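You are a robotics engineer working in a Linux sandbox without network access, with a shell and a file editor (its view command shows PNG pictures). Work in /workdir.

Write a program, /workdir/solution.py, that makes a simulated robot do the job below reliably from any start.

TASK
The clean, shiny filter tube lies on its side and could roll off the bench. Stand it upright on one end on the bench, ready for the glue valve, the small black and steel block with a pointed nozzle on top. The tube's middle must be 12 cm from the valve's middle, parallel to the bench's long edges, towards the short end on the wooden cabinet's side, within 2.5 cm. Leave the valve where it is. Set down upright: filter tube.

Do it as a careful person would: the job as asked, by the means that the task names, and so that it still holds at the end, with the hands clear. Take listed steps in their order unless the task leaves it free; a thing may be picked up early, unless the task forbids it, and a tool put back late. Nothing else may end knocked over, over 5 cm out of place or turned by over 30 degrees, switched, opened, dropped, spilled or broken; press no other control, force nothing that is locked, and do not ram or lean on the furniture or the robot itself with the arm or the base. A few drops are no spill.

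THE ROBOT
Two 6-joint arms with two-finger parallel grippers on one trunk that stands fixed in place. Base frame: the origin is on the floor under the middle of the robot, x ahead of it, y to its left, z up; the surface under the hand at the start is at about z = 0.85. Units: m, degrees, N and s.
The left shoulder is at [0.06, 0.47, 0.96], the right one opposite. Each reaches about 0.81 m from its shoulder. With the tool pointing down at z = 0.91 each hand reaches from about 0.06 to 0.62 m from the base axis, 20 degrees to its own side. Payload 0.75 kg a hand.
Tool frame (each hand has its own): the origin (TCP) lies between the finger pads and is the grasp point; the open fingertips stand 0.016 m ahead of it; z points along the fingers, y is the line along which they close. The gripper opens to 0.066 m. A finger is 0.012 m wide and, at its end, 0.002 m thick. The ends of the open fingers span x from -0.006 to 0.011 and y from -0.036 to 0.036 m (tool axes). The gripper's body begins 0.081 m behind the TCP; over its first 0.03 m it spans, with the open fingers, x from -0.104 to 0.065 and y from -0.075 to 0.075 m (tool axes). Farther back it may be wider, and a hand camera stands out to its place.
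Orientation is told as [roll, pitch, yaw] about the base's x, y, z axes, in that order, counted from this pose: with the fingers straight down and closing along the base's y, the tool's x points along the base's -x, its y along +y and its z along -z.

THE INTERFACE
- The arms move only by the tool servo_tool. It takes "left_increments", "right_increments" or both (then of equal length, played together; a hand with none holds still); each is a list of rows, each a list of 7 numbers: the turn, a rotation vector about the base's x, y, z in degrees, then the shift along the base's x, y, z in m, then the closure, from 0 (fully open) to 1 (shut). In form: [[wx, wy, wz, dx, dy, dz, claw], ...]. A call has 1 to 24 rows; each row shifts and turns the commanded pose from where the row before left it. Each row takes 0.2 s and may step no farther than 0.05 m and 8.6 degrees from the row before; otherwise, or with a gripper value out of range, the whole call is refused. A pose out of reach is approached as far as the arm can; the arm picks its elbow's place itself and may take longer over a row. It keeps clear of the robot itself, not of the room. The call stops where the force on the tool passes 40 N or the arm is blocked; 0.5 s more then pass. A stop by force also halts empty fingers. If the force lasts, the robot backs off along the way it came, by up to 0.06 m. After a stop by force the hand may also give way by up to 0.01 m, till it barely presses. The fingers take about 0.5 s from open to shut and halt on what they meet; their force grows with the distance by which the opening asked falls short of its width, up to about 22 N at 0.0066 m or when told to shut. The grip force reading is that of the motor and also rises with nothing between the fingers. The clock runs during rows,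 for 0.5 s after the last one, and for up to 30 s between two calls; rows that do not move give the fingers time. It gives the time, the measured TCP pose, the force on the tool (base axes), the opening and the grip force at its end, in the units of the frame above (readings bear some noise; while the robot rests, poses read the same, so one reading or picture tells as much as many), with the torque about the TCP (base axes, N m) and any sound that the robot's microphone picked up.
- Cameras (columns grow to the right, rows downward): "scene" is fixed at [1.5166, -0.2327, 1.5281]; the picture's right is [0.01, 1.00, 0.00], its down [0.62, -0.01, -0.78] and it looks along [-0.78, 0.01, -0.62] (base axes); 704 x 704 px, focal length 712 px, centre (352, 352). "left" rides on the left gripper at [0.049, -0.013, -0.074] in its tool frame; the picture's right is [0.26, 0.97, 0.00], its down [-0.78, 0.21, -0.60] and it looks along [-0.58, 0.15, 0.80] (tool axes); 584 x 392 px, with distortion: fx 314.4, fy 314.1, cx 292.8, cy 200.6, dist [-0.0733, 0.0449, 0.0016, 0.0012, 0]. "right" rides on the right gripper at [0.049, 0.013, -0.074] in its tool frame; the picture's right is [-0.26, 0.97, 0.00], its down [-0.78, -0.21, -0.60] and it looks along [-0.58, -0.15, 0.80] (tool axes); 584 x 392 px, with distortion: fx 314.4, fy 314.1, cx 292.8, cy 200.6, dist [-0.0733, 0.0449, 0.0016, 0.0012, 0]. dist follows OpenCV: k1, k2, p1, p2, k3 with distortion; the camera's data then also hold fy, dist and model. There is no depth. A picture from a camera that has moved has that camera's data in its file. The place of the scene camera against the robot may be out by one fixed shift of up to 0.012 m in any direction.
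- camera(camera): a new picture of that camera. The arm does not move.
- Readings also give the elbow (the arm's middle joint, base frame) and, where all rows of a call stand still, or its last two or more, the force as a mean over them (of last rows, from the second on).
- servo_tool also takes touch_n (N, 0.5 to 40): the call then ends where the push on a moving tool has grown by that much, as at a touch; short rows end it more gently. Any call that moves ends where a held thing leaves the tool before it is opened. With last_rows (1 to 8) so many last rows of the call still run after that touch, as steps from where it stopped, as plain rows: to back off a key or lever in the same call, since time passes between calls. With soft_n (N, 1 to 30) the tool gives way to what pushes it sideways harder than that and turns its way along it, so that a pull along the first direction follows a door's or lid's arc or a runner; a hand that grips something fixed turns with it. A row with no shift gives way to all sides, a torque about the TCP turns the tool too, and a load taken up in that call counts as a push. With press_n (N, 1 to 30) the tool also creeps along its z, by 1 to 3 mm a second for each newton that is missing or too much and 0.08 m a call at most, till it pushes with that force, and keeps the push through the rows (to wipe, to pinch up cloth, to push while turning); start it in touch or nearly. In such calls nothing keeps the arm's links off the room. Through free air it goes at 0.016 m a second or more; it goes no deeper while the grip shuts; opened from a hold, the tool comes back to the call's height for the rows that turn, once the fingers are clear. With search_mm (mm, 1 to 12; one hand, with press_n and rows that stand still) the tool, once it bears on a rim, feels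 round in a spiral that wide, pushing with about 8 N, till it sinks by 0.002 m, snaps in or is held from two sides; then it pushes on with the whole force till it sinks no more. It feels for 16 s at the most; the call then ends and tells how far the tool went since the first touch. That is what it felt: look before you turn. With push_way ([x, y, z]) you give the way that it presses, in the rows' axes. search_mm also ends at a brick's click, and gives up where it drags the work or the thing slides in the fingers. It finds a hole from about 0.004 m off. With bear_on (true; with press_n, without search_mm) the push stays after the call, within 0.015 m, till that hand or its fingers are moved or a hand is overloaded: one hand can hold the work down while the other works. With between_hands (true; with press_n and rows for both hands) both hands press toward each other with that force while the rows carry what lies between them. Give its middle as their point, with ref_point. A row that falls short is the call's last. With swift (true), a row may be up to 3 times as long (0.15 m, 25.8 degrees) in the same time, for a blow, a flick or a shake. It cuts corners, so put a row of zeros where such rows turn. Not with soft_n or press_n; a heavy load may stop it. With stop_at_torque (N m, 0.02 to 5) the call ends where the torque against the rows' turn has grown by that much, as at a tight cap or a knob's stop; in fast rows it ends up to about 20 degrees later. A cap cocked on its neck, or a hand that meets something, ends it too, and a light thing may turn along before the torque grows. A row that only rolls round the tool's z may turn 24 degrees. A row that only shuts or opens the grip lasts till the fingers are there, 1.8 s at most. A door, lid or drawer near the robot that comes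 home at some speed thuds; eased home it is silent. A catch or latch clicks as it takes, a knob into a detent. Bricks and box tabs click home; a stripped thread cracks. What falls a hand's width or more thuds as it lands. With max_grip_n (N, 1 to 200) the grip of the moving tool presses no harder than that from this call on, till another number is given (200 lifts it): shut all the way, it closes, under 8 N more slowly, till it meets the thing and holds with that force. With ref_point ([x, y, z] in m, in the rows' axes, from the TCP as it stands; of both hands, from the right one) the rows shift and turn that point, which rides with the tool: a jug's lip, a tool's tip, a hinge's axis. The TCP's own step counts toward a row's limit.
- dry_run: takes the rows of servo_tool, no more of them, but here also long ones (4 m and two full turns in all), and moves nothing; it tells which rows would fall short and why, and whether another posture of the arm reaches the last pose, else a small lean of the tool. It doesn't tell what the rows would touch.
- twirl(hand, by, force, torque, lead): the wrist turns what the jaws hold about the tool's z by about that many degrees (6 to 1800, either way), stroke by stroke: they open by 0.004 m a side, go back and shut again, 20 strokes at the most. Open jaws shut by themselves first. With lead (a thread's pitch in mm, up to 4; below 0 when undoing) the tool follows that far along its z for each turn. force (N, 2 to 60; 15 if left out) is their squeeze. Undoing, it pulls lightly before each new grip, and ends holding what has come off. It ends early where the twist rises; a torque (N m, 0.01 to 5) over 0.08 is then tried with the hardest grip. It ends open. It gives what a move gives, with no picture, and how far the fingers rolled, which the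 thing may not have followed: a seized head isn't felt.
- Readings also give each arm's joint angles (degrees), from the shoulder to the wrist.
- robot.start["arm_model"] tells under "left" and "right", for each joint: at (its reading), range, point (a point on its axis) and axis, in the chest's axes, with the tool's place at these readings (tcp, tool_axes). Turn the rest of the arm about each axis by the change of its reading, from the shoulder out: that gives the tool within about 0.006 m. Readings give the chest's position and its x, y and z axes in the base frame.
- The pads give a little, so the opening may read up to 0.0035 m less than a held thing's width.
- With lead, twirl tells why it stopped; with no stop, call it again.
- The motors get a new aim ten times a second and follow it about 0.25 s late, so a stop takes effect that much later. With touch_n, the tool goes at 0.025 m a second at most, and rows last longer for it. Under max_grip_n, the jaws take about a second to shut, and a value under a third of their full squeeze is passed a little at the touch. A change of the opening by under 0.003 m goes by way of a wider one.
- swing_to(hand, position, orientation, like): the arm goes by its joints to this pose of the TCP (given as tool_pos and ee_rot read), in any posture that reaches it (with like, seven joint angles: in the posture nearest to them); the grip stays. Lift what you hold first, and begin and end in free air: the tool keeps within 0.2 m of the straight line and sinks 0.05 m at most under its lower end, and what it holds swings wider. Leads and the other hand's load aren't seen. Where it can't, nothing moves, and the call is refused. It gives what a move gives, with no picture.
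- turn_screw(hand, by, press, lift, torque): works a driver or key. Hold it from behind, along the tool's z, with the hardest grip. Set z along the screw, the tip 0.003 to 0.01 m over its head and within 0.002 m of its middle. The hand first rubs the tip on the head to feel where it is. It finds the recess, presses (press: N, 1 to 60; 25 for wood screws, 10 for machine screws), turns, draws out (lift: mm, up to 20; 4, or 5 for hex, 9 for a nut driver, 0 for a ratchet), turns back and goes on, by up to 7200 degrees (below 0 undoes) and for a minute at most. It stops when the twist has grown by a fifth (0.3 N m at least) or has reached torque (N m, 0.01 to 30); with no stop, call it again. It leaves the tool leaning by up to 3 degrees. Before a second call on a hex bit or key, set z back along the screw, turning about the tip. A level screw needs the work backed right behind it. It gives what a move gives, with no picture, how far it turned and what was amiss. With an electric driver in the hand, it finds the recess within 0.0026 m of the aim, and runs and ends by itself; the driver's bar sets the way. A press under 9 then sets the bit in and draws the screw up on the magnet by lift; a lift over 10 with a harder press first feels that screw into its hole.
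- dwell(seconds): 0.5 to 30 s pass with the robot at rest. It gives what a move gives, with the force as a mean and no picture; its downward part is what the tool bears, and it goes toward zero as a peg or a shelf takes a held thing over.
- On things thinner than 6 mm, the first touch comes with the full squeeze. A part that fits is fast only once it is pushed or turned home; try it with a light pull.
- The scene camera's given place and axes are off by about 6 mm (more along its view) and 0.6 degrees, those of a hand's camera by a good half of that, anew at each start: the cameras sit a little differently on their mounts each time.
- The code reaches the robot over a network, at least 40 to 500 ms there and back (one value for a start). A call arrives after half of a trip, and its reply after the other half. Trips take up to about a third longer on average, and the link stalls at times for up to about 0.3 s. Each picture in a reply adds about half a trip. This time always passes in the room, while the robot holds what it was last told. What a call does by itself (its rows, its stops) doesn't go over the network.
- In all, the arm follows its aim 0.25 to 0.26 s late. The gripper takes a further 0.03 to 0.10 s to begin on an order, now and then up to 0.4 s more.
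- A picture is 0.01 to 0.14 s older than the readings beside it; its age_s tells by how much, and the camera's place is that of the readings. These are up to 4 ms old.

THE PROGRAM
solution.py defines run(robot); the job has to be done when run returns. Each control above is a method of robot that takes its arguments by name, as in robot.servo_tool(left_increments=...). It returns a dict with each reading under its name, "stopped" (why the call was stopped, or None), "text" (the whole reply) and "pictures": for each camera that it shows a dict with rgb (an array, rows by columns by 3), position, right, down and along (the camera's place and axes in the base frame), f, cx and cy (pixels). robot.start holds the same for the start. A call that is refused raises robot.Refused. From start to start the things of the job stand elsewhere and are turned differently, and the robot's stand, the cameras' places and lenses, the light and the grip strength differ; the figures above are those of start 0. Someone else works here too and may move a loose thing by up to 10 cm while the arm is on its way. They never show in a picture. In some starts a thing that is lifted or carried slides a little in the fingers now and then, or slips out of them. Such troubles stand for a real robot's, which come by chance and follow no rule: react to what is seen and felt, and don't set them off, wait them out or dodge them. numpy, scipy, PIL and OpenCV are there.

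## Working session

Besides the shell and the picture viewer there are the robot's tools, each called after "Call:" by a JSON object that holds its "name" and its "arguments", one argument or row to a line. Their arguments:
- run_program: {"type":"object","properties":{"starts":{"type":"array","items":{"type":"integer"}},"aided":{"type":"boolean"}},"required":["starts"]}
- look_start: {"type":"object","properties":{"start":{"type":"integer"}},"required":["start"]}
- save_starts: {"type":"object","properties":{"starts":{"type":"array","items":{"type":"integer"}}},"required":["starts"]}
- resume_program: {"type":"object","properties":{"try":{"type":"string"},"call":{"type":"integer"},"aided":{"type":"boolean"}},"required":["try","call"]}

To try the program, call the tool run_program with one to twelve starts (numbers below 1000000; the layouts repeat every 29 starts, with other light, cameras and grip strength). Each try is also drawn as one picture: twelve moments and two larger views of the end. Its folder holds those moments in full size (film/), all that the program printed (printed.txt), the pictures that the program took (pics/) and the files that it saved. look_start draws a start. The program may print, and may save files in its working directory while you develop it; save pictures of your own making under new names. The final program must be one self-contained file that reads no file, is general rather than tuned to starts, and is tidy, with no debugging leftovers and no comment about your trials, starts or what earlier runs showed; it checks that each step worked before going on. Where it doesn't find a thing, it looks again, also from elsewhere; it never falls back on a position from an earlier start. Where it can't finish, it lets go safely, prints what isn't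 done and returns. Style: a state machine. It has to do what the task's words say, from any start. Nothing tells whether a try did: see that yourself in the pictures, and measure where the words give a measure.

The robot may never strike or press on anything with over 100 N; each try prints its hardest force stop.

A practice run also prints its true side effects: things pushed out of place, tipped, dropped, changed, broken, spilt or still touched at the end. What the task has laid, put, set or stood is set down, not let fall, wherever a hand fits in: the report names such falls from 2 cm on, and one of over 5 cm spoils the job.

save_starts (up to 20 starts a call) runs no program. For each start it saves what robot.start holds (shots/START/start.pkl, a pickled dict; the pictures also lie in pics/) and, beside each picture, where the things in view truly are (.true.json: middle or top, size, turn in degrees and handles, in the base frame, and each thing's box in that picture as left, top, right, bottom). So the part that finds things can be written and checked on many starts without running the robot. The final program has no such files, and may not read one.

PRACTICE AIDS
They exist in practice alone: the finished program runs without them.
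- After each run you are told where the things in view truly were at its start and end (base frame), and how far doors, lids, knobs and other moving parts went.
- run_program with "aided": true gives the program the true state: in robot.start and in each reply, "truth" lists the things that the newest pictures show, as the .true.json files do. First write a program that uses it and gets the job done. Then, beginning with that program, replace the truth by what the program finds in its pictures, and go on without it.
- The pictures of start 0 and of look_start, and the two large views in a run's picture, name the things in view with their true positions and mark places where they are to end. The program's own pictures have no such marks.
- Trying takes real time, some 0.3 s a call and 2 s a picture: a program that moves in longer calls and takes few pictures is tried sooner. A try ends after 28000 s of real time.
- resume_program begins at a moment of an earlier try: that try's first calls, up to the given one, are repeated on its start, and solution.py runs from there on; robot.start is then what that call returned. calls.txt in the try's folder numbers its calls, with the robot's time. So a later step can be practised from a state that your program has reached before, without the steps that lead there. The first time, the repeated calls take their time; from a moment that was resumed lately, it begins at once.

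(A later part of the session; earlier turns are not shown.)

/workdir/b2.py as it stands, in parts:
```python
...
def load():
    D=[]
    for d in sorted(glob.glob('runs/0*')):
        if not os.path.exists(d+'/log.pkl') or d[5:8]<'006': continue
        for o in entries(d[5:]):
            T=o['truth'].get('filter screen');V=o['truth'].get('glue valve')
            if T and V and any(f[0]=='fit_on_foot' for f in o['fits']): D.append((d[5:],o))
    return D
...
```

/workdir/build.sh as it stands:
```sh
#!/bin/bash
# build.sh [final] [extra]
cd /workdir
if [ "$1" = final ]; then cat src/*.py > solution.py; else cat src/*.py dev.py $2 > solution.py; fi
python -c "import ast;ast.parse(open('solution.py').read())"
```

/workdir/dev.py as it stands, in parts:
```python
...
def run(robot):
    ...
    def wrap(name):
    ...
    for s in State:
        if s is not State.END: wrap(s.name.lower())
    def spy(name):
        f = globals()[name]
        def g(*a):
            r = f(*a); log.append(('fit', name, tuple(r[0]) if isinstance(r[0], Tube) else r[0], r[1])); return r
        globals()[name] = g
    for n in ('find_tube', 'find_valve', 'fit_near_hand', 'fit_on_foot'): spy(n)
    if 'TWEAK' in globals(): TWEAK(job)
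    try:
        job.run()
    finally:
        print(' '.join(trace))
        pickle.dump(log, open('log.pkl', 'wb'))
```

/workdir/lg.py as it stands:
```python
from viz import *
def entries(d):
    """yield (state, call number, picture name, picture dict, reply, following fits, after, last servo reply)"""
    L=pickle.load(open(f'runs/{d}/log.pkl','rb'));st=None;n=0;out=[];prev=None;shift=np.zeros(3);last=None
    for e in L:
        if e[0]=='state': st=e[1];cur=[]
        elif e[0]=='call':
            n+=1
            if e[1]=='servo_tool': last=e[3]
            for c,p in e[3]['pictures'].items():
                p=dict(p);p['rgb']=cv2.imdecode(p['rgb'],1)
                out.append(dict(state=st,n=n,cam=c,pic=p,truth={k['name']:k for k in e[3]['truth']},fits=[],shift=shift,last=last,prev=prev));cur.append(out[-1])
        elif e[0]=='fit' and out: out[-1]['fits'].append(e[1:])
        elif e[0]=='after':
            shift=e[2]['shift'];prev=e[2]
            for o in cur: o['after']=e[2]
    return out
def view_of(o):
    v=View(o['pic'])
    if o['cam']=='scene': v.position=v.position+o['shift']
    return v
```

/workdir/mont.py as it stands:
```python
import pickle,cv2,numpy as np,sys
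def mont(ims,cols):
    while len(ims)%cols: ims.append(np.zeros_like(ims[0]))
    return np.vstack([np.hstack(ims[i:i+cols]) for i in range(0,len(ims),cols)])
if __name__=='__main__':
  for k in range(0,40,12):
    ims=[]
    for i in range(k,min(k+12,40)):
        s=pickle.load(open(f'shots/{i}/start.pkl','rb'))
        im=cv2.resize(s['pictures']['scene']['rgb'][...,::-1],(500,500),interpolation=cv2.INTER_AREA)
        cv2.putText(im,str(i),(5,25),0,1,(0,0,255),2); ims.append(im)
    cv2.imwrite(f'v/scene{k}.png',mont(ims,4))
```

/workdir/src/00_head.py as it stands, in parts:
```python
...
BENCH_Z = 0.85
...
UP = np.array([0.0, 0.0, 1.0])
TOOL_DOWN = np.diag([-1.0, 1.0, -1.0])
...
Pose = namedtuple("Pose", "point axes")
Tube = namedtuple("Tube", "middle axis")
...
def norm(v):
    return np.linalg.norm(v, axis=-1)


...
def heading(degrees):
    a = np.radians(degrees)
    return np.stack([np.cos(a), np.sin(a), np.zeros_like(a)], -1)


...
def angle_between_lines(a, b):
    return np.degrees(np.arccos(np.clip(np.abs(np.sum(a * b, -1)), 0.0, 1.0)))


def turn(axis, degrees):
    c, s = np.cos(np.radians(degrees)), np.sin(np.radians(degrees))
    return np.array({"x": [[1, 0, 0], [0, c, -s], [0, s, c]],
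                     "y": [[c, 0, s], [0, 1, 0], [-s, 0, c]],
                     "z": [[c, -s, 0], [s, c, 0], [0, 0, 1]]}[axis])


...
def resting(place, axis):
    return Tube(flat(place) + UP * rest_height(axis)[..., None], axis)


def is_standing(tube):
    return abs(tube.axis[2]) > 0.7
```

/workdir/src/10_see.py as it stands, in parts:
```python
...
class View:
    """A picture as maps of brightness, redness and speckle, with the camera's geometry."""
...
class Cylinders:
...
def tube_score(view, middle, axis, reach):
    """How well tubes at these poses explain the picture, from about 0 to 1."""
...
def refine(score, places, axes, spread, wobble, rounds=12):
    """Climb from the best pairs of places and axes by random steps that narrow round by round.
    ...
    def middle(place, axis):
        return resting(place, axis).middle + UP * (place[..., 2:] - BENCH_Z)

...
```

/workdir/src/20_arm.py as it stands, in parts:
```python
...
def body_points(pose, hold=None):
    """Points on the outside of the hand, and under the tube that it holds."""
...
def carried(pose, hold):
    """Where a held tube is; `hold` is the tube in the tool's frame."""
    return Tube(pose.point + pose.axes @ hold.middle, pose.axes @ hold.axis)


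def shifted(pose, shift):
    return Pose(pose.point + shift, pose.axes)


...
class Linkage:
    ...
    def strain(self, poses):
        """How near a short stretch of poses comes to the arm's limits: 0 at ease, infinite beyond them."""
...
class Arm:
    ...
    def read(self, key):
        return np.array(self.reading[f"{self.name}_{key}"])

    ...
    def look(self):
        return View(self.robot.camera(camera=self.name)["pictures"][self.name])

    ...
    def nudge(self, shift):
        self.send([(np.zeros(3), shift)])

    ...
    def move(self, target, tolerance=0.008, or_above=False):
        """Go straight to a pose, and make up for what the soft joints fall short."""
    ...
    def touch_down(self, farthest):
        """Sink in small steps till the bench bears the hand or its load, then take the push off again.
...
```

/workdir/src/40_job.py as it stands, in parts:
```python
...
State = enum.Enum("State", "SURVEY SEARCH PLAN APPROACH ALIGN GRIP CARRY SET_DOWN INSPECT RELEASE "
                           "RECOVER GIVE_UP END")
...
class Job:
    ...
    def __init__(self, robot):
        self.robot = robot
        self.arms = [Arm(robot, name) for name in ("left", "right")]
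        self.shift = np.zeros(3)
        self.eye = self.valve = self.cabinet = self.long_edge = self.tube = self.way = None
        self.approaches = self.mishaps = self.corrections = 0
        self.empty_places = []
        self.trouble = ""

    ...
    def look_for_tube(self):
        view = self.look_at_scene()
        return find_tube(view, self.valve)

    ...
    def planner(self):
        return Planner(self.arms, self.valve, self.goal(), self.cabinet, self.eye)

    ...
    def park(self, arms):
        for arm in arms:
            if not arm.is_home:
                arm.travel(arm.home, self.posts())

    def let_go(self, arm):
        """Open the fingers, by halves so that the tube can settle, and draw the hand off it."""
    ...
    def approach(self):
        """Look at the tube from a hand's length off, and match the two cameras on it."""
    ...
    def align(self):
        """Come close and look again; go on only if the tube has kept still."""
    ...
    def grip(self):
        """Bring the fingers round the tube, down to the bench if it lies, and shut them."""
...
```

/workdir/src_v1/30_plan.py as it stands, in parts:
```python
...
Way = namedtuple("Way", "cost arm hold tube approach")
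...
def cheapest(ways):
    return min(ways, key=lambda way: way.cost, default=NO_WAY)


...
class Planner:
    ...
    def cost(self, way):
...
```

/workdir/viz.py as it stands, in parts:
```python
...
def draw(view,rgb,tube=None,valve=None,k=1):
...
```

```bash
cd /workdir; cat > h2.py <<'EOF'
from lg import *
import sys,os
tot=0
for d in sorted(glob.glob('runs/*')):
    if not os.path.exists(d+'/log.pkl'): continue
    try: L=pickle.load(open(d+'/log.pkl','rb'))
    except Exception as ex: continue
    n=0;first=None;out=[];st=None
    for e in L:
        if not isinstance(e,tuple): continue
        if e[0]=='state': st=e[1]
        if e[0]!='call': continue
        n+=1
        if e[1]!='servo_tool': continue
        h='left' if 'left_increments' in e[2] else 'right';rows=np.array(e[2][h+'_increments']);r=e[3]
        T={k['name']:k for k in r.get('truth',[])}.get('filter screen')
        if rows[-1,6]<1 or not T:
            if first is not None: out.append('[dz%.0f w%.1f>%.1f%s]'%(lastz-first,w0,w1,' SLIP' if w1<15 else '')); tot+=1
            first=None;continue
        pose=Pose(np.array(r[h+'_tool_pos']),Rotation.from_euler("xyz", r[h+"_ee_rot"], degrees=True).as_matrix() @ TOOL_DOWN)
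        m=pose.axes.T@(np.array(T['centre'])-pose.point)*1000
        if first is None: first=m[2];w0=r[h+'_gripper_width']*1000
        lastz=m[2];w1=r[h+'_gripper_width']*1000
    if out: print(d[5:],*out)
print(tot)
EOF
python h2.py; cat tw_hand.py tw_lean.py tw_regrip.py; cat viz.py
```

```text
006_start0 [dz-5 w27.4>27.4]
006_start4 [dz-0 w27.4>27.3] [dz-0 w27.6>27.6]
007_start1 [dz1 w27.7>27.8]
007_start10 [dz1 w27.5>27.4] [dz-1 w27.2>27.2]
007_start17 [dz8 w28.0>28.0]
007_start2 [dz18 w27.6>27.6]
007_start27 [dz0 w27.5>27.5]
007_start28 [dz-0 w27.5>27.5] [dz-9 w28.3>27.8] [dz10 w27.6>27.5]
007_start3 [dz9 w27.3>27.4]
007_start8 [dz7 w27.4>27.5] [dz-1 w27.6>27.5] [dz-6 w27.1>27.1] [dz13 w27.8>27.9]
008_start11 [dz-0 w27.4>27.4] [dz0 w27.4>27.4]
008_start12 [dz26 w27.7>0.0 SLIP] [dz6 w27.4>27.4]
008_start13 [dz6 w27.8>27.7]
008_start14 [dz4 w28.2>28.2] [dz-3 w27.7>27.5] [dz-8 w27.5>27.6]
008_start15 [dz2 w27.5>27.5] [dz-17 w27.3>27.6]
008_start16 [dz2 w27.4>27.6]
008_start18 [dz4 w27.4>27.4]
008_start19 [dz12 w27.8>27.8]
008_start5 [dz-9 w27.4>27.4]
008_start6 [dz6 w27.6>27.4]
008_start7 [dz2 w27.5>27.5]
008_start9 [dz0 w27.8>27.7]
009_start20 [dz22 w27.4>27.5] [dz0 w25.2>25.2]
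009_start21 [dz4 w27.3>27.3] [dz-0 w26.1>26.0]
009_start22 [dz-0 w27.8>27.6] [dz9 w27.6>27.8] [dz12 w25.7>24.9]
009_start23 [dz16 w27.8>27.7] [dz-2 w26.6>26.4]
009_start24 [dz1 w27.6>27.6] [dz0 w26.2>25.9]
009_start25 [dz1 w27.4>27.4] [dz3 w27.3>27.3] [dz-0 w27.4>27.4]
009_start26 [dz-1 w27.5>27.1] [dz0 w27.3>27.3]
009_start9 [dz24 w27.8>17.8] [dz59 w27.4>0.0 SLIP] [dz76 w27.5>0.1 SLIP] [dz-10 w28.1>28.0] [dz-1 w27.8>27.5]
010_start29 [dz-3 w27.4>27.4] [dz3 w27.7>27.8] [dz13 w27.2>27.2]
010_start30 [dz0 w28.0>28.0] [dz1 w27.5>27.8]
010_start31 [dz-2 w27.5>27.7] [dz-2 w27.6>27.5]
010_start32 [dz-0 w27.2>27.5] [dz9 w27.6>27.4]
010_start34 [dz-4 w27.4>27.4] [dz-7 w27.2>27.8]
010_start35 [dz9 w27.4>27.5]
010_start36 [dz-0 w27.5>27.5] [dz-1 w27.3>27.3]
010_start39 [dz-2 w27.0>26.3] [dz-0 w27.7>27.7]
016_start204 [dz4 w27.6>27.6]
016_start205 [dz7 w27.7>27.2]
016_start206 [dz25 w27.7>26.0] [dz71 w27.5>0.0 SLIP] [dz160 w27.6>0.2 SLIP]
016_start207 [dz11 w27.4>27.8] [dz3 w27.7>27.6]
016_start208 [dz-9 w27.6>27.5]
016_start209 [dz5 w27.7>27.7]
016_start211 [dz-9 w27.3>27.3]
016_start212 [dz1 w27.6>27.6]
016_start213 [dz1 w27.7>27.8] [dz1 w27.4>27.4]
016_start220 [dz6 w27.6>27.7]
016_start227 [dz1 w27.6>27.6]
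016_start237 [dz20 w27.6>27.8]
87


def TWEAK(job):
    for name in ('carry', 'set_down'):
        def g(f=getattr(job, name)):
            job.way.arm.look()
            return f()
        setattr(job, name, g)


def TWEAK(job):
    grip = job.grip
    k = int(job.robot.start['left_tool_pos'][0] * 1e4 + job.robot.start['left_tool_pos'][1] * 1e4) % 6
    deg, slide = [(15, 0), (-15, 0), (25, 0.0), (-25, 0), (10, -0.025), (-10, 0.025)][k]
    print('tweak', deg, slide)
    done = []
    def g():
        if not done:
            # really grip the tube at another slant and place than the program believes
            believed = job.way.hold
            slant = np.degrees(np.arccos(believed.axis[2]))
            real = slanted_hold(min(slant + max(deg, 0), 90))
            job.way = job.way._replace(hold=Tube(real.middle + slide * real.axis, real.axis))
            r = grip()
            job.way = job.way._replace(hold=slanted_hold(slant - min(deg, 0)))
            if slant < 65: done.append(1)
            return r
        return grip()
    job.grip = g


def TWEAK(job):
    goal, release = job.goal, job.release
    k = int(job.robot.start['left_tool_pos'][0] * 1e4) % 4
    off = [np.array(v) for v in ((0.035, 0, 0), (-0.035, 0.0, 0), (0, 0.035, 0), (0.01, -0.028, 0))][k]
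    job.goal = lambda: resting(goal().middle + off, UP)
    def g():
        standing = is_standing(job.tube)
        r = release()
        if standing: job.goal = goal
        return r
    job.release = g
import glob,time,json,pickle,cv2,numpy as np
from mont import mont
from logs import *
exec(''.join(open(f).read() for f in sorted(glob.glob('src/*.py'))))
np.set_printoptions(precision=3,suppress=True,linewidth=200)
def draw(view,rgb,tube=None,valve=None,k=1):
    im=cv2.resize(rgb[...,::-1],None,fx=k,fy=k,interpolation=cv2.INTER_CUBIC)
    def pl(P,c):
        for u,v in view.project(P[0])[0]:
            if abs(u)<1e4 and abs(v)<1e4: cv2.circle(im,(int((u+.5)*k),int((v+.5)*k)),1,c,-1)
    if tube is not None:
        s=Cylinders(tube.middle[None],tube.axis[None],TUBE_LENGTH,TUBE_RADIUS,view.position)
        pl(s.outline(14,14),(0,0,255));pl(s.points(1.0,np.linspace(0,6.28,20),BORE_RADIUS),(0,255,0))
    if valve is not None:
        s=Cylinders(flat(valve)[None]+UP*(BENCH_Z+VALVE_BASE_HEIGHT/2),UP[None],VALVE_BASE_HEIGHT,VALVE_BASE_RADIUS,view.position)
        pl(s.outline(5,10),(0,255,255));pl(s.points(np.array([5.3]),0.,0.),(255,0,255))
    return im
def crop(im,c,w,h):
    im=cv2.copyMakeBorder(im,h,h,w,w,0);u,v=np.clip(c,0,[im.shape[1]-2*w,im.shape[0]-2*h]).astype(int)+[w,h]
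    return im[v-h//2:v+h//2,u-w//2:u+w//2].copy()
```

```bash
cd /workdir; cp -r src src_v2; cat > tw_slack.py <<'EOF'


def TWEAK(job):
    def carry():
        arm = job.way.arm
        arm.look()
        arm.nudge(UP * 0.03); arm.nudge(UP * 0.03)
        arm.look()
        key = f"{arm.name}_increments"
        for n, rows in ((3, 2), (1, 1), (1, 3), (1, 8)):
            r = arm.robot.servo_tool(**{key: [[0, 0, 0, 0, 0, 0, 1.0]] * rows}, max_grip_n=n)
            print(n, rows, r['t'], r[arm.name + '_finger_force'], r[arm.name + '_gripper_width'], [(k['centre'], k['tilt']) for k in r['truth'] if k['name'] == 'filter screen'] if isinstance(r['truth'], list) else [(k['centre'], k['tilt']) for k in r['truth']['things'] if k['name'] == 'filter screen'])
            arm.reading = arm.robot.servo_tool(**{key: [[0, 0, 0, 0, 0, 0, 1.0]]}, max_grip_n=200)
            arm.look()
        return State.GIVE_UP
    job.carry = carry
EOF
./build.sh dev tw_slack.py
```

```text
(no output)
```

Call:
{"name": "run_program", "arguments": {
  "starts": [205,212],
  "aided": true
}}

```text
start 205: the program ran to its end; ended at 50 s after 39 calls; force stops 0; side effects: none; picture: runs/017_start205/film.png
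truly, at the start (base frame, m): filter screen middle [0.443, 0.12, 0.864], turned -90.0 degrees; bench middle top [0.8, -0.13, 0.85], turned -90.0 degrees; glue valve nozzle middle [0.557, -0.108, 0.935], turned -90.0 degrees; glue valve middle [0.557, -0.107, 0.886], turned -90.0 degrees
truly, at the end (base frame, m): filter screen middle [0.433, 0.112, 0.865], turned -87.0 degrees; bench middle top [0.8, -0.13, 0.85], turned -90.0 degrees; parts scale tare button middle [0.524, -0.6, 0.869], slid to -0.0 (shut 0.0, open 0.002); glue valve nozzle middle [0.557, -0.108, 0.935], turned -90.0 degrees
truly, parts that move: parts scale tare button slides from 0 (shut) to 2 (open) mm: -0 at the start, -0 to -0 on the way, -0 at the end; discs drawer slides from 0 (shut) to 190 (open) mm: 0 at the start, 0 to 0 on the way, 0 at the end; seals drawer slides from 0 (shut) to 190 (open) mm: 0 at the start, 0 to 0 on the way, 0 at the end; needle case lid turns from 0 (shut) to 170 (open) degrees: -0 at the start, -0 to -0 on the way, -0 at the end
3 2 29.0 3.2 0.0287 [([0.443, 0.122, 0.899], 58)]
1 1 32.0 3.7 0.0284 [([0.444, 0.122, 0.901], 58)]
1 3 35.2 3.3 0.0285 [([0.444, 0.121, 0.901], 58)]
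1 8 38.9 0.0 0.0127 [([0.433, 0.112, 0.865], 90)]
Not done: the filter tube is not known to stand at its place beside the valve ().
surv plan appr plan appr alig grip give

start 212: the program ran to its end; ended at 60 s after 61 calls; force stops 0; side effects: none; picture: runs/017_start212/film.png
truly, at the start (base frame, m): filter screen middle [0.443, 0.17, 0.864], turned -90.0 degrees; bench middle top [0.8, -0.08, 0.85], turned -90.0 degrees; glue valve nozzle middle [0.505, -0.165, 0.935], turned -90.0 degrees; glue valve middle [0.505, -0.164, 0.886], turned -90.0 degrees
truly, at the end (base frame, m): filter screen middle [0.446, 0.169, 0.865], turned -90.0 degrees; bench middle top [0.8, -0.08, 0.85], turned -90.0 degrees; glue valve nozzle middle [0.505, -0.165, 0.935], turned -90.0 degrees; glue valve middle [0.505, -0.164, 0.886], turned -90.0 degrees; parts scale tare button middle [0.524, -0.55, 0.869], slid to -0.0 (shut 0.0, open 0.002); parts scale middle [0.61, -0.495, 0.859], turned -90.0 degrees
truly, parts that move: parts scale tare button slides from 0 (shut) to 2 (open) mm: -0 at the start, -0 to -0 on the way, -0 at the end; discs drawer slides from 0 (shut) to 190 (open) mm: 0 at the start, 0 to 0 on the way, 0 at the end; seals drawer slides from 0 (shut) to 190 (open) mm: 0 at the start, 0 to 0 on the way, 0 at the end; needle case lid turns from 0 (shut) to 170 (open) degrees: -0 at the start, -0 to -0 on the way, -0 at the end
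3 2 23.1 4.2 0.0283 [([0.442, 0.171, 0.91], 89)]
1 1 25.8 3.4 0.0283 [([0.442, 0.171, 0.912], 89)]
1 3 28.5 3.9 0.0279 [([0.443, 0.171, 0.914], 89)]
1 8 32.1 3.0 0.0283 [([0.443, 0.17, 0.915], 89)]
Not done: the filter tube is not known to stand at its place beside the valve ().
surv plan appr plan appr alig grip give
```

```bash
cd /workdir; python show.py 016_start204 | cut -c1-260; cat t11.py; cat > h3.py <<'EOF'
from lg import *
import os
R=[]
for d in sorted(glob.glob('runs/01[06]*')+glob.glob('runs/009*')):
    for o in entries(d[5:]):
        if o['state']!='inspect': continue
        f=[x for x in o['fits'] if x[0]=='fit_on_foot']
        T=o['truth'].get('filter screen')
        if not f or not T: continue
        m,a=f[0][1];a=a*np.sign(a[2])
        print(d[5:],o['n'],'s%.2f'%f[0][2],'lean x %.0f y %.0f'%tuple(np.degrees(a[:2])),'|%.0f| true'%angle_between_lines(a,UP),min(T['tilt'],180-T['tilt']),'yaw',T['yaw'])
EOF
python h3.py
```

```text
runs/016_start204
  SURVEY T(443 120 14) y0 t90 valve (483 -46) 0.87; _tube (435 123 14) yaw-0 tilt0 0.93;
  PLAN left c0.5 th52 (435 123 14) yaw-0 tilt0 az-180
  APPROACH T(443 120 14) y0 t90 _hand (455 116 0) yaw0 tilt1 0.81; T(443 120 14) y0 t90 valve (483 -50) 0.88; _tube (435 123 14) yaw-0 tilt0 0.93; shift(20 -7)
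  PLAN left c1.0 th60 (455 116 0) yaw0 tilt0 az-180
  APPROACH T(443 120 14) y0 t90 _hand (453 116 3) yaw-0 tilt1 0.80; T(443 120 14) y0 t90 valve (503 -57) 0.88; _tube (455 116 14) yaw-0 tilt-0 0.92; shift(18 -7)
  ALIGN T(443 120 14) y0 t90 _hand (452 118 6) yaw0 tilt2 0.85;
  GRIP 26.4/4 23.6/5 20.7/5 17.8/6 17.6/11 17.4/18 | #19 t23 p(433 116 18) w27.6 T(443 119 15) y0 t90
  CARRY left c0.7 th60 (500 63 57) lean0 az-83 | #23 t31 p(500 68 120) w27.6 T(496 60 111) y-71 t1
  SET_DOWN 119.3/4 116.2/5 112.1/5 108.6/6 103.9/5 100.4/5 96.2/6 92.4/5 88.3/6 83.7/5 80.7/6 76.1/5 72.1/6 68.4/5 64.9/6 64.6/8 64.1/10 64.1/11 | #42 t48 p(500 68 64) w27.6 T(495 59 57) y-71 t1
  INSPECT T(495 59 57) y-71 t1 valve (503 -58) 0.88; _foot (507 54 58) lean6 0.65; shift(10 4)
  CARRY left c1.5 th65 (493 73 57) lean0 az-82 | #46 t52 p(494 75 120) w27.6 T(490 65 113) y-73 t9
  SET_DOWN 119.9/3 118.6/3 118.8/6 114.8/6 110.7/5 106.8/5 103.0/6 98.7/5 94.0/5 90.0/5 86.3/5 82.5/5 78.4/5 74.4/5 70.8/4 67.0/4 63.8/5 63.5/8 63.1/11 63.1/16 | #67 t70 p(494 76 63) w27.6 T(490 65 58) y-73 t9
  INSPECT T(490 65 58) y-73 t9 valve (495 -47) 0.88; _foot (495 70 58) lean5 0.52; shift(10 4)
  RELEASE | #76 t84 p(233 370 239) w65.9 T(492 60 57) y-68 t0
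  SURVEY T(492 60 57) y-68 t0 valve (495 -47) 0.88; _tube (500 64 57) lean0 0.62;
from lg import *
import sys
ims=[]
for d in sys.argv[1:]:
  for dd in sorted(glob.glob('runs/'+d)):
    for o in entries(dd[5:]):
        if o['state']!='inspect' or o['cam']!='scene': continue
        v=view_of(o);f=[f for f in o['fits'] if f[0]=='fit_on_foot'][0];t=Tube(*f[1])
        im=draw(v,o['pic']['rgb'],t,None,3)
        im=crop(im,v.project(t.middle)[0]*3,400,400)
        cv2.putText(im,'%s #%d %.2f L%.0f/%s'%(dd[5:],o['n'],f[2],angle_between_lines(t.axis,UP),o['truth'].get('filter screen',{}).get('tilt')),(3,18),0,.55,(0,255,255),2);ims.append(im)
cv2.imwrite('v/i.png',mont(ims[:20],5))
009_start20 37 s0.60 lean x -3 y 19 |19| true 20 yaw 16.0
009_start20 55 s0.68 lean x -1 y -4 |4| true 4 yaw 17.0
009_start20 95 s0.53 lean x -4 y 1 |4| true 5 yaw 13.0
009_start21 39 s0.61 lean x -0 y -3 |3| true 2 yaw 15.0
009_start21 60 s0.62 lean x -3 y -2 |4| true 5 yaw 13.0
009_start21 96 s0.52 lean x -2 y -2 |3| true 4 yaw 9.0
009_start22 87 s0.72 lean x -0 y -0 |0| true 2 yaw 103.0
009_start22 113 s0.74 lean x -0 y -3 |3| true 1 yaw 94.0
009_start22 152 s0.66 lean x -9 y 1 |9| true 9 yaw 86.0
009_start22 172 s0.65 lean x 2 y -4 |4| true 2 yaw 93.0
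009_start23 36 s0.66 lean x 1 y -2 |2| true 0 yaw 22.0
009_start23 58 s0.65 lean x -0 y 1 |1| true 3 yaw 21.0
009_start23 99 s0.57 lean x -6 y 1 |6| true 6 yaw 23.0
009_start23 121 s0.57 lean x 1 y 1 |1| true 2 yaw 26.0
009_start24 43 s0.65 lean x 4 y -2 |5| true 1 yaw -169.0
009_start24 66 s0.63 lean x 4 y -0 |4| true 2 yaw -164.0
009_start24 108 s0.60 lean x 5 y -3 |6| true 0 yaw -163.0
009_start25 90 s0.65 lean x 2 y -2 |2| true 0 yaw 94.0
009_start25 130 s0.69 lean x 1 y -2 |3| true 1 yaw 93.0
009_start26 44 s0.64 lean x 3 y 1 |3| true 1 yaw 5.0
009_start26 70 s0.60 lean x 1 y 0 |1| true 0 yaw 4.0
009_start26 110 s0.65 lean x 1 y -0 |1| true 0 yaw 15.0
009_start9 111 s0.56 lean x -4 y -1 |4| true 7 yaw -33.0
009_start9 135 s0.61 lean x -5 y -1 |5| true 7 yaw -33.0
009_start9 177 s0.61 lean x 3 y -2 |4| true 1 yaw -31.0
009_start9 202 s0.64 lean x 2 y -1 |2| true 1 yaw -33.0
010_start29 44 s0.69 lean x -3 y -22 |22| true 23 yaw 48.0
010_start29 114 s0.54 lean x 17 y -12 |21| true 4 yaw 52.0
010_start29 190 s0.68 lean x -2 y -0 |2| true 4 yaw 4.0
010_start29 214 s0.61 lean x -4 y -0 |4| true 8 yaw 2.0
010_start30 37 s0.77 lean x -2 y -17 |17| true 16 yaw -2.0
010_start30 103 s0.78 lean x 1 y 2 |2| true 1 yaw -23.0
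010_start30 126 s0.73 lean x 1 y 1 |2| true 0 yaw -23.0
010_start31 92 s0.70 lean x -4 y -4 |5| true 4 yaw -145.0
010_start31 115 s0.69 lean x -3 y -9 |9| true 8 yaw -146.0
010_start31 138 s0.69 lean x -4 y -3 |5| true 3 yaw -132.0
010_start32 38 s0.75 lean x 15 y -21 |27| true 29 yaw 42.0
010_start32 106 s0.65 lean x 2 y -1 |3| true 2 yaw 44.0
010_start34 84 s0.67 lean x 1 y 1 |2| true 2 yaw 41.0
010_start34 112 s0.67 lean x -1 y 1 |2| true 1 yaw 42.0
010_start35 47 s0.69 lean x 4 y -4 |6| true 3 yaw -138.0
010_start35 72 s0.69 lean x 3 y -2 |4| true 0 yaw -138.0
010_start36 85 s0.76 lean x 3 y -0 |3| true 0 yaw 58.0
010_start36 114 s0.74 lean x 0 y -1 |1| true 1 yaw 57.0
010_start39 89 s0.71 lean x 2 y -6 |6| true 3 yaw 102.0
010_start39 115 s0.72 lean x 0 y -0 |0| true 4 yaw 105.0
016_start204 43 s0.65 lean x 5 y -4 |6| true 1 yaw 19.0
016_start204 68 s0.52 lean x -4 y 3 |5| true 9 yaw 17.0
016_start205 39 s0.66 lean x 3 y 1 |3| true 2 yaw 30.0
016_start206 51 s0.39 lean x 25 y -22 |35| true 79 yaw 29.0
016_start207 84 s0.76 lean x 2 y -1 |2| true 1 yaw 83.0
016_start207 110 s0.77 lean x 1 y -1 |1| true 0 yaw 74.0
016_start208 46 s0.79 lean x 1 y -2 |2| true 1 yaw 37.0
016_start208 75 s0.77 lean x 1 y -2 |2| true 0 yaw 27.0
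016_start209 40 s0.66 lean x 0 y 1 |1| true 3 yaw 26.0
016_start211 54 s0.76 lean x 1 y -4 |4| true 2 yaw 140.0
016_start211 79 s0.73 lean x 2 y 2 |2| true 0 yaw 140.0
016_start212 40 s0.65 lean x 2 y -2 |3| true 1 yaw 35.0
016_start212 65 s0.66 lean x -2 y 1 |2| true 5 yaw 34.0
016_start213 87 s0.77 lean x -3 y -4 |5| true 4 yaw 164.0
016_start213 113 s0.79 lean x -1 y -5 |5| true 3 yaw 164.0
016_start220 46 s0.90 lean x -1 y 0 |1| true 2 yaw 35.0
016_start227 46 s0.80 lean x 1 y -1 |1| true 0 yaw 36.0
016_start227 73 s0.84 lean x 0 y -1 |1| true 0 yaw 36.0
016_start237 40 s0.71 lean x -25 y 7 |27| true 27 yaw 90.0
```

```bash
cd /workdir; cat > c1.py <<'EOF'
# collect hand pictures with the tube held
from lg import *
import sys,os
D=[]
for d in sorted(glob.glob('runs/*')):
    if not os.path.exists(d+'/log.pkl') or int(d[5:8])<8: continue
    for o in entries(d[5:]):
        if o['cam']=='scene' or o['state'] in('approach','align','search'): continue
        L=o['last'];h=o['cam']
        if not 0.02<L[h+'_gripper_width']<0.033: continue
        pose=Pose(np.array(L[h+'_tool_pos']),Rotation.from_euler("xyz", L[h+"_ee_rot"], degrees=True).as_matrix() @ TOOL_DOWN)
        pic=dict(o['pic']);pic['rgb']=cv2.imencode('.png',pic['rgb'])[1]
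        D.append(dict(name='%s#%d'%(d[5:].replace('start',''),o['n']),state=o['state'],cam=h,pic=pic,pose=tuple(pose),hold=o['prev']['way'][2],T=o['truth'].get('filter screen',{})))
pickle.dump(D,open('held.pkl','wb'));print(len(D))
if len(sys.argv)>1:
    ims=[cv2.imdecode(o['pic']['rgb'],1)[...,::-1].copy() for o in D if o['name'].startswith(sys.argv[1])]
    cv2.imwrite('v/i.png',cv2.resize(mont(ims[:12],4),None,fx=.6,fy=.6))
EOF
python c1.py 017; nproc
```

```text
60
2
```

View /workdir/v/i.png

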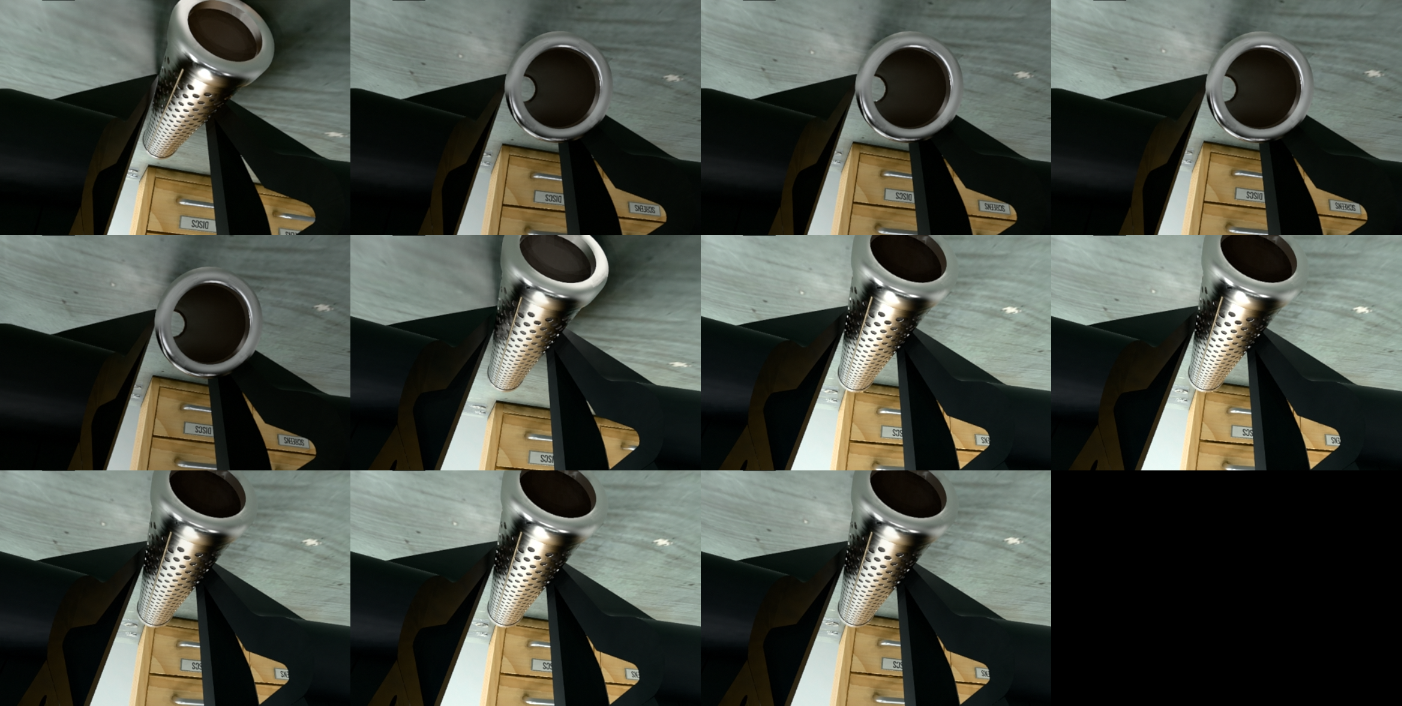

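```bash
cd /workdir; cat > tw_holds.py <<'EOF'


def TWEAK(job):
    job.goal = lambda: resting(np.array([0.45, 0.10, 0]), UP)
    rnd = np.random.default_rng(int(job.robot.start['left_tool_pos'][0] * 1e5))
    todo = list(rnd.permutation([-38, -22, -8, 6, 18, 30, 42]) + rnd.uniform(-5, 5, 7))
    survey = job.survey
    def g():
        tube, score = job.look_for_tube()
        if not todo or score < 0.4 or not is_standing(tube):
            return survey() if todo else State.END
        job.tube = tube
        slant, offset, depth = todo.pop(), rnd.uniform(0.012, 0.042), rnd.uniform(0.0, 0.012)
        axis = turn("y", -slant)[:, 2]
        hold = Tube(depth * UP + offset * axis, axis)
        arm = job.arms[0]
        for _ in range(3):
            pl = job.planner()
            ways = [Way(0, arm, hold, Tube(job.tube.middle, -UP), heading(a)) for a in range(-180, 180, 10)]
            job.way = cheapest(w._replace(cost=pl.cost(w)) for w in ways)
            if job.way.cost == np.inf:
                print('no way', slant); return State.SURVEY
            if job.approach() is State.ALIGN and job.align() is State.GRIP:
                break
        else:
            return State.SURVEY
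        job.grip()
        job.held_look()
        return State.SURVEY
    def held_look():
        arm = job.way.arm
        start = arm.pose
        arm.look()
        up = shifted(start, 0.045 * UP)
        arm.move(up)
        for k in (1, -1):
            a = rnd.uniform(15, 35) * k
            p = Pose(up.point, up.axes @ turn("y", a))
            if arm.linkage.strain([p]) < np.inf and body_points(p)[:, 2].min() > BENCH_Z + 0.02:
                arm.move(p); arm.look()
        arm.move(shifted(start, 0.02 * UP), 0.004)
        arm.touch_down(0.06)
        job.let_go(arm); job.park(job.arms)
    job.survey = g
    job.held_look = held_look
EOF
python - <<'EOF'
import re
s=open('/workdir/dev.py').read()
s=s.replace("    if 'TWEAK' in globals(): TWEAK(job)\n","    if 'TWEAK' in globals(): TWEAK(job)\n    if hasattr(job, 'held_look'): wrap('held_look')\n")
open('/workdir/dev.py','w').write(s)
EOF
./build.sh dev tw_holds.py
```

```text
(no output)
```

Call:
{"name": "run_program", "arguments": {
  "starts": [205,211,220,227,209,2],
  "aided": true
}}

```text
start 205: the program ran to its end; ended at 413 s after 329 calls; force stops 0; side effects: none; picture: runs/018_start205/film.png
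truly, at the start (base frame, m): filter screen middle [0.443, 0.12, 0.864], turned -90.0 degrees; bench middle top [0.8, -0.13, 0.85], turned -90.0 degrees; glue valve nozzle middle [0.557, -0.108, 0.935], turned -90.0 degrees; glue valve middle [0.557, -0.107, 0.886], turned -90.0 degrees
truly, at the end (base frame, m): filter screen middle [0.451, 0.095, 0.907], turned -90.0 degrees; bench middle top [0.8, -0.13, 0.85], turned -90.0 degrees; parts scale tare button middle [0.524, -0.6, 0.869], slid to -0.0 (shut 0.0, open 0.002); glue valve nozzle middle [0.557, -0.108, 0.935], turned -90.0 degrees
truly, parts that move: parts scale tare button slides from 0 (shut) to 2 (open) mm: -0 at the start, -0 to -0 on the way, -0 at the end; discs drawer slides from 0 (shut) to 190 (open) mm: 0 at the start, 0 to 0 on the way, 0 at the end; seals drawer slides from 0 (shut) to 190 (open) mm: 0 at the start, 0 to 0 on the way, 0 at the end; needles drawer slides from 0 (shut) to 190 (open) mm: 0 at the start, 0 to 0 on the way, 0 at the end; needle case lid turns from 0 (shut) to 170 (open) degrees: -0 at the start, -0 to -0 on the way, -0 at the end; needle case lid turns from 0 (shut) to 170 (open) degrees: -0 at the start, -0 to -0 on the way, -0 at the end; needle case lid turns from 0 (shut) to 170 (open) degrees: -0 at the start, -0 to -0 on the way, -0 at the end; nozzle case lid turns from 0 (shut) to 170 (open) degrees: -0 at the start, -0 to -0 on the way, -0 at the end
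no way 6.15838883781664
surv plan appr plan appr alig grip carr set_ insp carr set_ insp rele appr alig grip held appr alig grip held appr alig grip held appr alig grip held appr alig grip held appr alig grip held !the tube is not in the fingers reco surv plan appr alig grip carr set_ insp carr set_ insp rele

start 211: the program ran to its end; ended at 304 s after 299 calls; force stops 0; side effects: none; picture: runs/018_start211/film.png
truly, at the start (base frame, m): filter screen middle [0.443, 0.17, 0.864], turned -90.0 degrees; bench middle top [0.8, -0.08, 0.85], turned -90.0 degrees; glue valve nozzle middle [0.483, -0.022, 0.935], turned -90.0 degrees; glue valve middle [0.483, -0.021, 0.886], turned -90.0 degrees
truly, at the end (base frame, m): filter screen middle [0.453, 0.099, 0.907], turned -5.0 degrees; bench middle top [0.8, -0.08, 0.85], turned -90.0 degrees; parts scale tare button middle [0.524, -0.55, 0.869], slid to -0.0 (shut 0.0, open 0.002)
truly, parts that move: parts scale tare button slides from 0 (shut) to 2 (open) mm: -0 at the start, -0 to -0 on the way, -0 at the end; discs drawer slides from 0 (shut) to 190 (open) mm: 0 at the start, 0 to 0 on the way, 0 at the end; seals drawer slides from 0 (shut) to 190 (open) mm: 0 at the start, 0 to 0 on the way, 0 at the end; needle case lid turns from 0 (shut) to 170 (open) degrees: -0 at the start, -0 to -0 on the way, -0 at the end; needle case lid turns from 0 (shut) to 170 (open) degrees: -0 at the start, -0 to -0 on the way, -0 at the end; needle case lid turns from 0 (shut) to 170 (open) degrees: -0 at the start, -0 to -0 on the way, -0 at the end; nozzle case lid turns from 0 (shut) to 170 (open) degrees: -0 at the start, -0 to -0 on the way, -0 at the end; needles drawer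 slides from 0 (shut) to 190 (open) mm: 0 at the start, 0 to 0 on the way, 0 at the end
no way 9.698797213693922
surv plan appr plan appr alig grip carr set_ insp carr set_ insp rele appr alig grip held appr alig grip held appr alig grip held appr alig grip held appr alig grip held appr alig grip held

start 220: the program ran to its end; ended at 401 s after 291 calls; force stops 0; side effects: none; picture: runs/018_start220/film.png
truly, at the start (base frame, m): filter screen middle [0.493, 0.17, 0.864], turned -90.0 degrees; bench middle top [0.85, -0.08, 0.85], turned -90.0 degrees; glue valve nozzle middle [0.606, -0.159, 0.935], turned -90.0 degrees; glue valve middle [0.606, -0.158, 0.886], turned -90.0 degrees
truly, at the end (base frame, m): filter screen middle [0.434, 0.086, 0.907], turned 34.0 degrees; bench middle top [0.85, -0.08, 0.85], turned -90.0 degrees; parts scale tare button middle [0.574, -0.55, 0.869], slid to -0.0 (shut 0.0, open 0.002)
truly, parts that move: parts scale tare button slides from 0 (shut) to 2 (open) mm: -0 at the start, -0 to -0 on the way, -0 at the end; discs drawer slides from 0 (shut) to 190 (open) mm: 0 at the start, 0 to 0 on the way, 0 at the end; seals drawer slides from 0 (shut) to 190 (open) mm: 0 at the start, 0 to 0 on the way, 0 at the end; needles drawer slides from 0 (shut) to 190 (open) mm: 0 at the start, 0 to 0 on the way, 0 at the end; returns drawer slides from 0 (shut) to 190 (open) mm: 0 at the start, 0 to 0 on the way, 0 at the end; needle case lid turns from 0 (shut) to 170 (open) degrees: -0 at the start, -0 to -0 on the way, -0 at the end; needle case lid turns from 0 (shut) to 170 (open) degrees: -0 at the start, -0 to -0 on the way, -0 at the end; needle case lid turns from 0 (shut) to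 170 (open) degrees: -0 at the start, -0 to -0 on the way, -0 at the end
no way 3.2978359871019602
surv plan appr alig plan appr plan appr alig grip carr set_ insp carr set_ insp rele appr alig grip held appr alig grip held appr alig grip held appr alig grip held appr alig grip held appr alig grip held

start 227: the program ran to its end; ended at 441 s after 349 calls; force stops 0; side effects: none; picture: runs/018_start227/film.png
truly, at the start (base frame, m): filter screen middle [0.443, 0.17, 0.864], turned -90.0 degrees; bench middle top [0.8, -0.08, 0.85], turned -90.0 degrees; glue valve nozzle middle [0.545, -0.123, 0.935], turned -90.0 degrees; glue valve middle [0.545, -0.122, 0.886], turned -90.0 degrees
truly, at the end (base frame, m): filter screen middle [0.436, 0.118, 0.907], turned 62.0 degrees; bench middle top [0.8, -0.08, 0.85], turned -90.0 degrees; parts scale tare button middle [0.524, -0.55, 0.869], slid to -0.0 (shut 0.0, open 0.002); glue valve nozzle middle [0.545, -0.123, 0.935], turned -90.0 degrees; glue valve middle [0.545, -0.122, 0.886], turned -90.0 degrees
truly, parts that move: parts scale tare button slides from 0 (shut) to 2 (open) mm: -0 at the start, -0 to -0 on the way, -0 at the end; discs drawer slides from 0 (shut) to 190 (open) mm: 0 at the start, 0 to 0 on the way, 0 at the end; seals drawer slides from 0 (shut) to 190 (open) mm: 0 at the start, 0 to 0 on the way, 0 at the end; needle case lid turns from 0 (shut) to 170 (open) degrees: -0 at the start, -0 to -0 on the way, -0 at the end; needle case lid turns from 0 (shut) to 170 (open) degrees: -0 at the start, -0 to -0 on the way, -0 at the end; needle case lid turns from 0 (shut) to 170 (open) degrees: -0 at the start, -0 to -0 on the way, -0 at the end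; needle case lid turns from 0 (shut) to 170 (open) degrees: -0 at the start, -0 to -0 on the way, -0 at the end; needles drawer slides from 0 (shut) to 190 (open) mm: 0 at the start, 0 to 0 on the way, 0 at the end
surv plan appr plan appr alig grip carr set_ rele surv plan appr alig grip carr set_ insp carr set_ insp rele appr alig grip held appr alig grip held appr alig grip held appr alig grip held appr alig grip held appr alig grip held appr alig grip held

start 209: the program ran to its end; ended at 283 s after 262 calls; force stops 0; side effects: none; picture: runs/018_start209/film.png
truly, at the start (base frame, m): filter screen middle [0.493, 0.12, 0.864], turned -90.0 degrees; bench middle top [0.85, -0.13, 0.85], turned -90.0 degrees; glue valve nozzle middle [0.545, -0.118, 0.935], turned -90.0 degrees; glue valve middle [0.545, -0.117, 0.886], turned -90.0 degrees
truly, at the end (base frame, m): filter screen middle [0.439, 0.067, 0.907], turned 141.0 degrees; bench middle top [0.85, -0.13, 0.85], turned -90.0 degrees; glue valve nozzle middle [0.545, -0.118, 0.935], turned -90.0 degrees; glue valve middle [0.545, -0.117, 0.886], turned -90.0 degrees
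truly, parts that move: discs drawer slides from 0 (shut) to 190 (open) mm: 0 at the start, 0 to 0 on the way, 0 at the end; seals drawer slides from 0 (shut) to 190 (open) mm: 0 at the start, 0 to 0 on the way, 0 at the end; needle case lid turns from 0 (shut) to 170 (open) degrees: -0 at the start, -0 to -0 on the way, -0 at the end
surv plan appr plan appr alig grip carr set_ insp rele appr alig grip held appr alig grip held appr alig grip held appr alig grip held appr alig grip held appr alig grip !the tube is not in the fingers reco appr alig grip held

start 2: the program ran to its end; ended at 348 s after 293 calls; force stops 0; side effects: none; picture: runs/018_start2/film.png
truly, at the start (base frame, m): filter screen middle [0.443, 0.12, 0.864], turned -90.0 degrees; bench middle top [0.8, -0.13, 0.85], turned -90.0 degrees; glue valve nozzle middle [0.557, -0.108, 0.935], turned -90.0 degrees; glue valve middle [0.557, -0.107, 0.886], turned -90.0 degrees
truly, at the end (base frame, m): filter screen middle [0.441, 0.095, 0.907], turned -176.0 degrees; bench middle top [0.8, -0.13, 0.85], turned -90.0 degrees; parts scale tare button middle [0.524, -0.6, 0.869], slid to -0.0 (shut 0.0, open 0.002); glue valve nozzle middle [0.557, -0.108, 0.935], turned -90.0 degrees
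truly, parts that move: parts scale tare button slides from 0 (shut) to 2 (open) mm: -0 at the start, -0 to -0 on the way, -0 at the end; discs drawer slides from 0 (shut) to 190 (open) mm: 0 at the start, 0 to 0 on the way, 0 at the end; seals drawer slides from 0 (shut) to 190 (open) mm: 0 at the start, 0 to 0 on the way, 0 at the end; needles drawer slides from 0 (shut) to 190 (open) mm: 0 at the start, 0 to 0 on the way, 0 at the end; needle case lid turns from 0 (shut) to 170 (open) degrees: -0 at the start, -0 to -0 on the way, -0 at the end; screens drawer slides from 0 (shut) to 190 (open) mm: 0 at the start, 0 to 0 on the way, 0 at the end; coils drawer slides from 0 (shut) to 190 (open) mm: 0 at the start, 0 to 0 on the way, 0 at the end; needle case lid turns from 0 (shut) to 170 (open) degrees: -0 at the start, -0 to -0 on the way, -0 at the end
no way 5.177731567295208
surv plan appr plan appr plan appr alig grip carr set_ insp carr set_ insp rele appr alig grip held appr alig grip held appr alig grip held appr alig grip held appr alig grip held appr alig grip held
```

```bash
cd /workdir; python c1.py; cat > f1.py <<'EOF'
from lg import *
import sys,multiprocessing as mp
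exec(open('f1_fit.py').read())
D=pickle.load(open('held.pkl','rb'))
def one(i):
    o=D[i];pic=dict(o['pic']);pic['rgb']=cv2.imdecode(pic['rgb'],1);pose=Pose(*o['pose'])
    t0=time.process_time();v=View(pic);t,s=fit_in_hand(v,pose);dt=time.process_time()-t0
    hold=Tube(*o['hold']);c=carried(pose,t)
    sl=lambda a:(np.degrees(np.arctan2(-a[0],a[2]))+70)%180-70
    ax=turn('y',-sl(t.axis))[:,2];al=t.middle@ax;perp=t.middle@np.cross([0,1,0],ax)
    lean=angle_between_lines(c.axis,UP);tl=o['T'].get('tilt',np.nan);tl=min(tl,180-tl)
    txt='%d %s s%.2f sl %.0f/%.0f al %.0f/%.0f pp %.0f y%.0f/%.0f lean %.0f/%.0f'%(i,o['name'],s,sl(t.axis),sl(hold.axis),al*1000,hold.middle@hold.axis*1000,perp*1000,t.middle[1]*1000,np.degrees(t.axis[1]),lean,tl)
    im=draw(v,pic['rgb'],c);cv2.putText(im,'%d %.2f sl%.0f/%.0f L%.0f/%.0f'%(i,s,sl(t.axis),sl(hold.axis),lean,tl),(3,385),0,.9,(0,255,255),2)
    return txt,s,lean-tl,dt,cv2.imencode('.jpg',im)[1],sl(t.axis)-sl(hold.axis),perp
if __name__=='__main__':
    cv2.setNumThreads(1)
    R=mp.Pool(2).map(one,range(len(D)))
    pickle.dump(R,open('f1.pkl','wb'))
    s,e,dt=np.array([r[1:4] for r in R]).T
    for r in R:
        if abs(r[2])>8 or '-v' in sys.argv: print(r[0])
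    print('n',len(R),'bad',(np.abs(e)>8).sum(),'rms',np.sqrt(np.nanmean(e[np.abs(e)<=8]**2)),'score pct',np.percentile(s,[0,2,10,50,90]),'cpu',dt.mean())
EOF
cat > f1m.py <<'EOF'
import pickle,sys,cv2
from mont import mont
R=pickle.load(open('f1.pkl','rb'))
cv2.imwrite('v/i.png',cv2.resize(mont([cv2.imdecode(R[int(i)][4],1) for i in sys.argv[1:]],4),None,fx=.6,fy=.6,interpolation=cv2.INTER_AREA))
EOF
cat > f1_fit.py <<'EOF'
def fit_in_hand(view, pose):
    def score(place, axis, reach):
        aside = norm(np.cross(place - 0.006 * UP, axis))
        doubt = 0.05 * (aside / 0.01) ** 2 + 0.05 * (axis[:, 1] / 0.05) ** 2
        return tube_score(view, pose.point + place @ pose.axes.T, axis @ pose.axes.T, reach) - doubt
    axes=np.array([turn("y", -slant)[:, 2] for slant in range(-60,120,6)])
    places=np.array([(x,0,z) for x in np.arange(-.05,.04,.005) for z in np.arange(-.02,.06,.005)])
    place, axis, value = refine(score, places, axes, (0.004, 0.0015, 0.004), (0.06, 0.02, 0.06), rounds=14)
    return Tube(place,axis),value
EOF
python f1.py
```

```text
n 60 bad 0 rms 2.0073048922726824 score pct [0.469 0.489 0.583 0.697 0.806] cpu 0.24738509851666665Traceback (most recent call last):
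  File "/workdir/c1.py", line 7, in <module>
    for o in entries(d[5:]):
             ~~~~~~~^^^^^^^
  File "/workdir/lg.py", line 12, in entries
    out.append(dict(state=st,n=n,cam=c,pic=p,truth={k['name']:k for k in e[3]['truth']},fits=[],shift=shift,last=last,prev=prev));cur.append(out[-1])
                                                                                                                                  ^^^
UnboundLocalError: cannot access local variable 'cur' where it is not associated with a value
```

```bash
cd /workdir; sed -i 's/last=None$/last=None;cur=[]/' lg.py; python c1.py; python f1.py
```

```text
156
60 018_2#99 s0.94 sl 36/20 al 42/38 pp 8 y2/3 lean 15/1
67 018_2#195 s0.74 sl 24/37 al 41/40 pp 6 y-3/-2 lean 46/32
88 018_205#246 s0.38 sl 51/-40 al 72/30 pp 1 y1/-0 lean 88/2
98 018_209#155 s0.84 sl 43/34 al 34/41 pp -1 y-4/2 lean 35/25
121 018_220#96 s0.70 sl 42/20 al 30/39 pp -1 y-1/2 lean 22/3
123 018_220#129 s0.82 sl 43/26 al 26/29 pp -3 y-1/3 lean 18/3
124 018_220#133 s0.74 sl 43/26 al 23/29 pp -3 y-5/-1 lean 7/24
125 018_220#135 s0.81 sl 42/26 al 26/29 pp -3 y-3/0 lean 46/30
131 018_220#233 s0.66 sl 21/40 al 21/25 pp 4 y-2/3 lean 20/1
133 018_220#239 s0.62 sl 51/40 al 23/25 pp -13 y-3/2 lean 30/19
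155 018_227#326 s0.87 sl 41/30 al 33/35 pp -2 y5/3 lean 39/29
n 156 bad 11 rms 2.5032278692928367 score pct [0.352 0.387 0.492 0.728 0.854] cpu 0.2487060107628206
```

```bash
cd /workdir; python f1m.py 60 67 88 98 121 123 124 125 131 133 155 90
```

```text
(no output)
```

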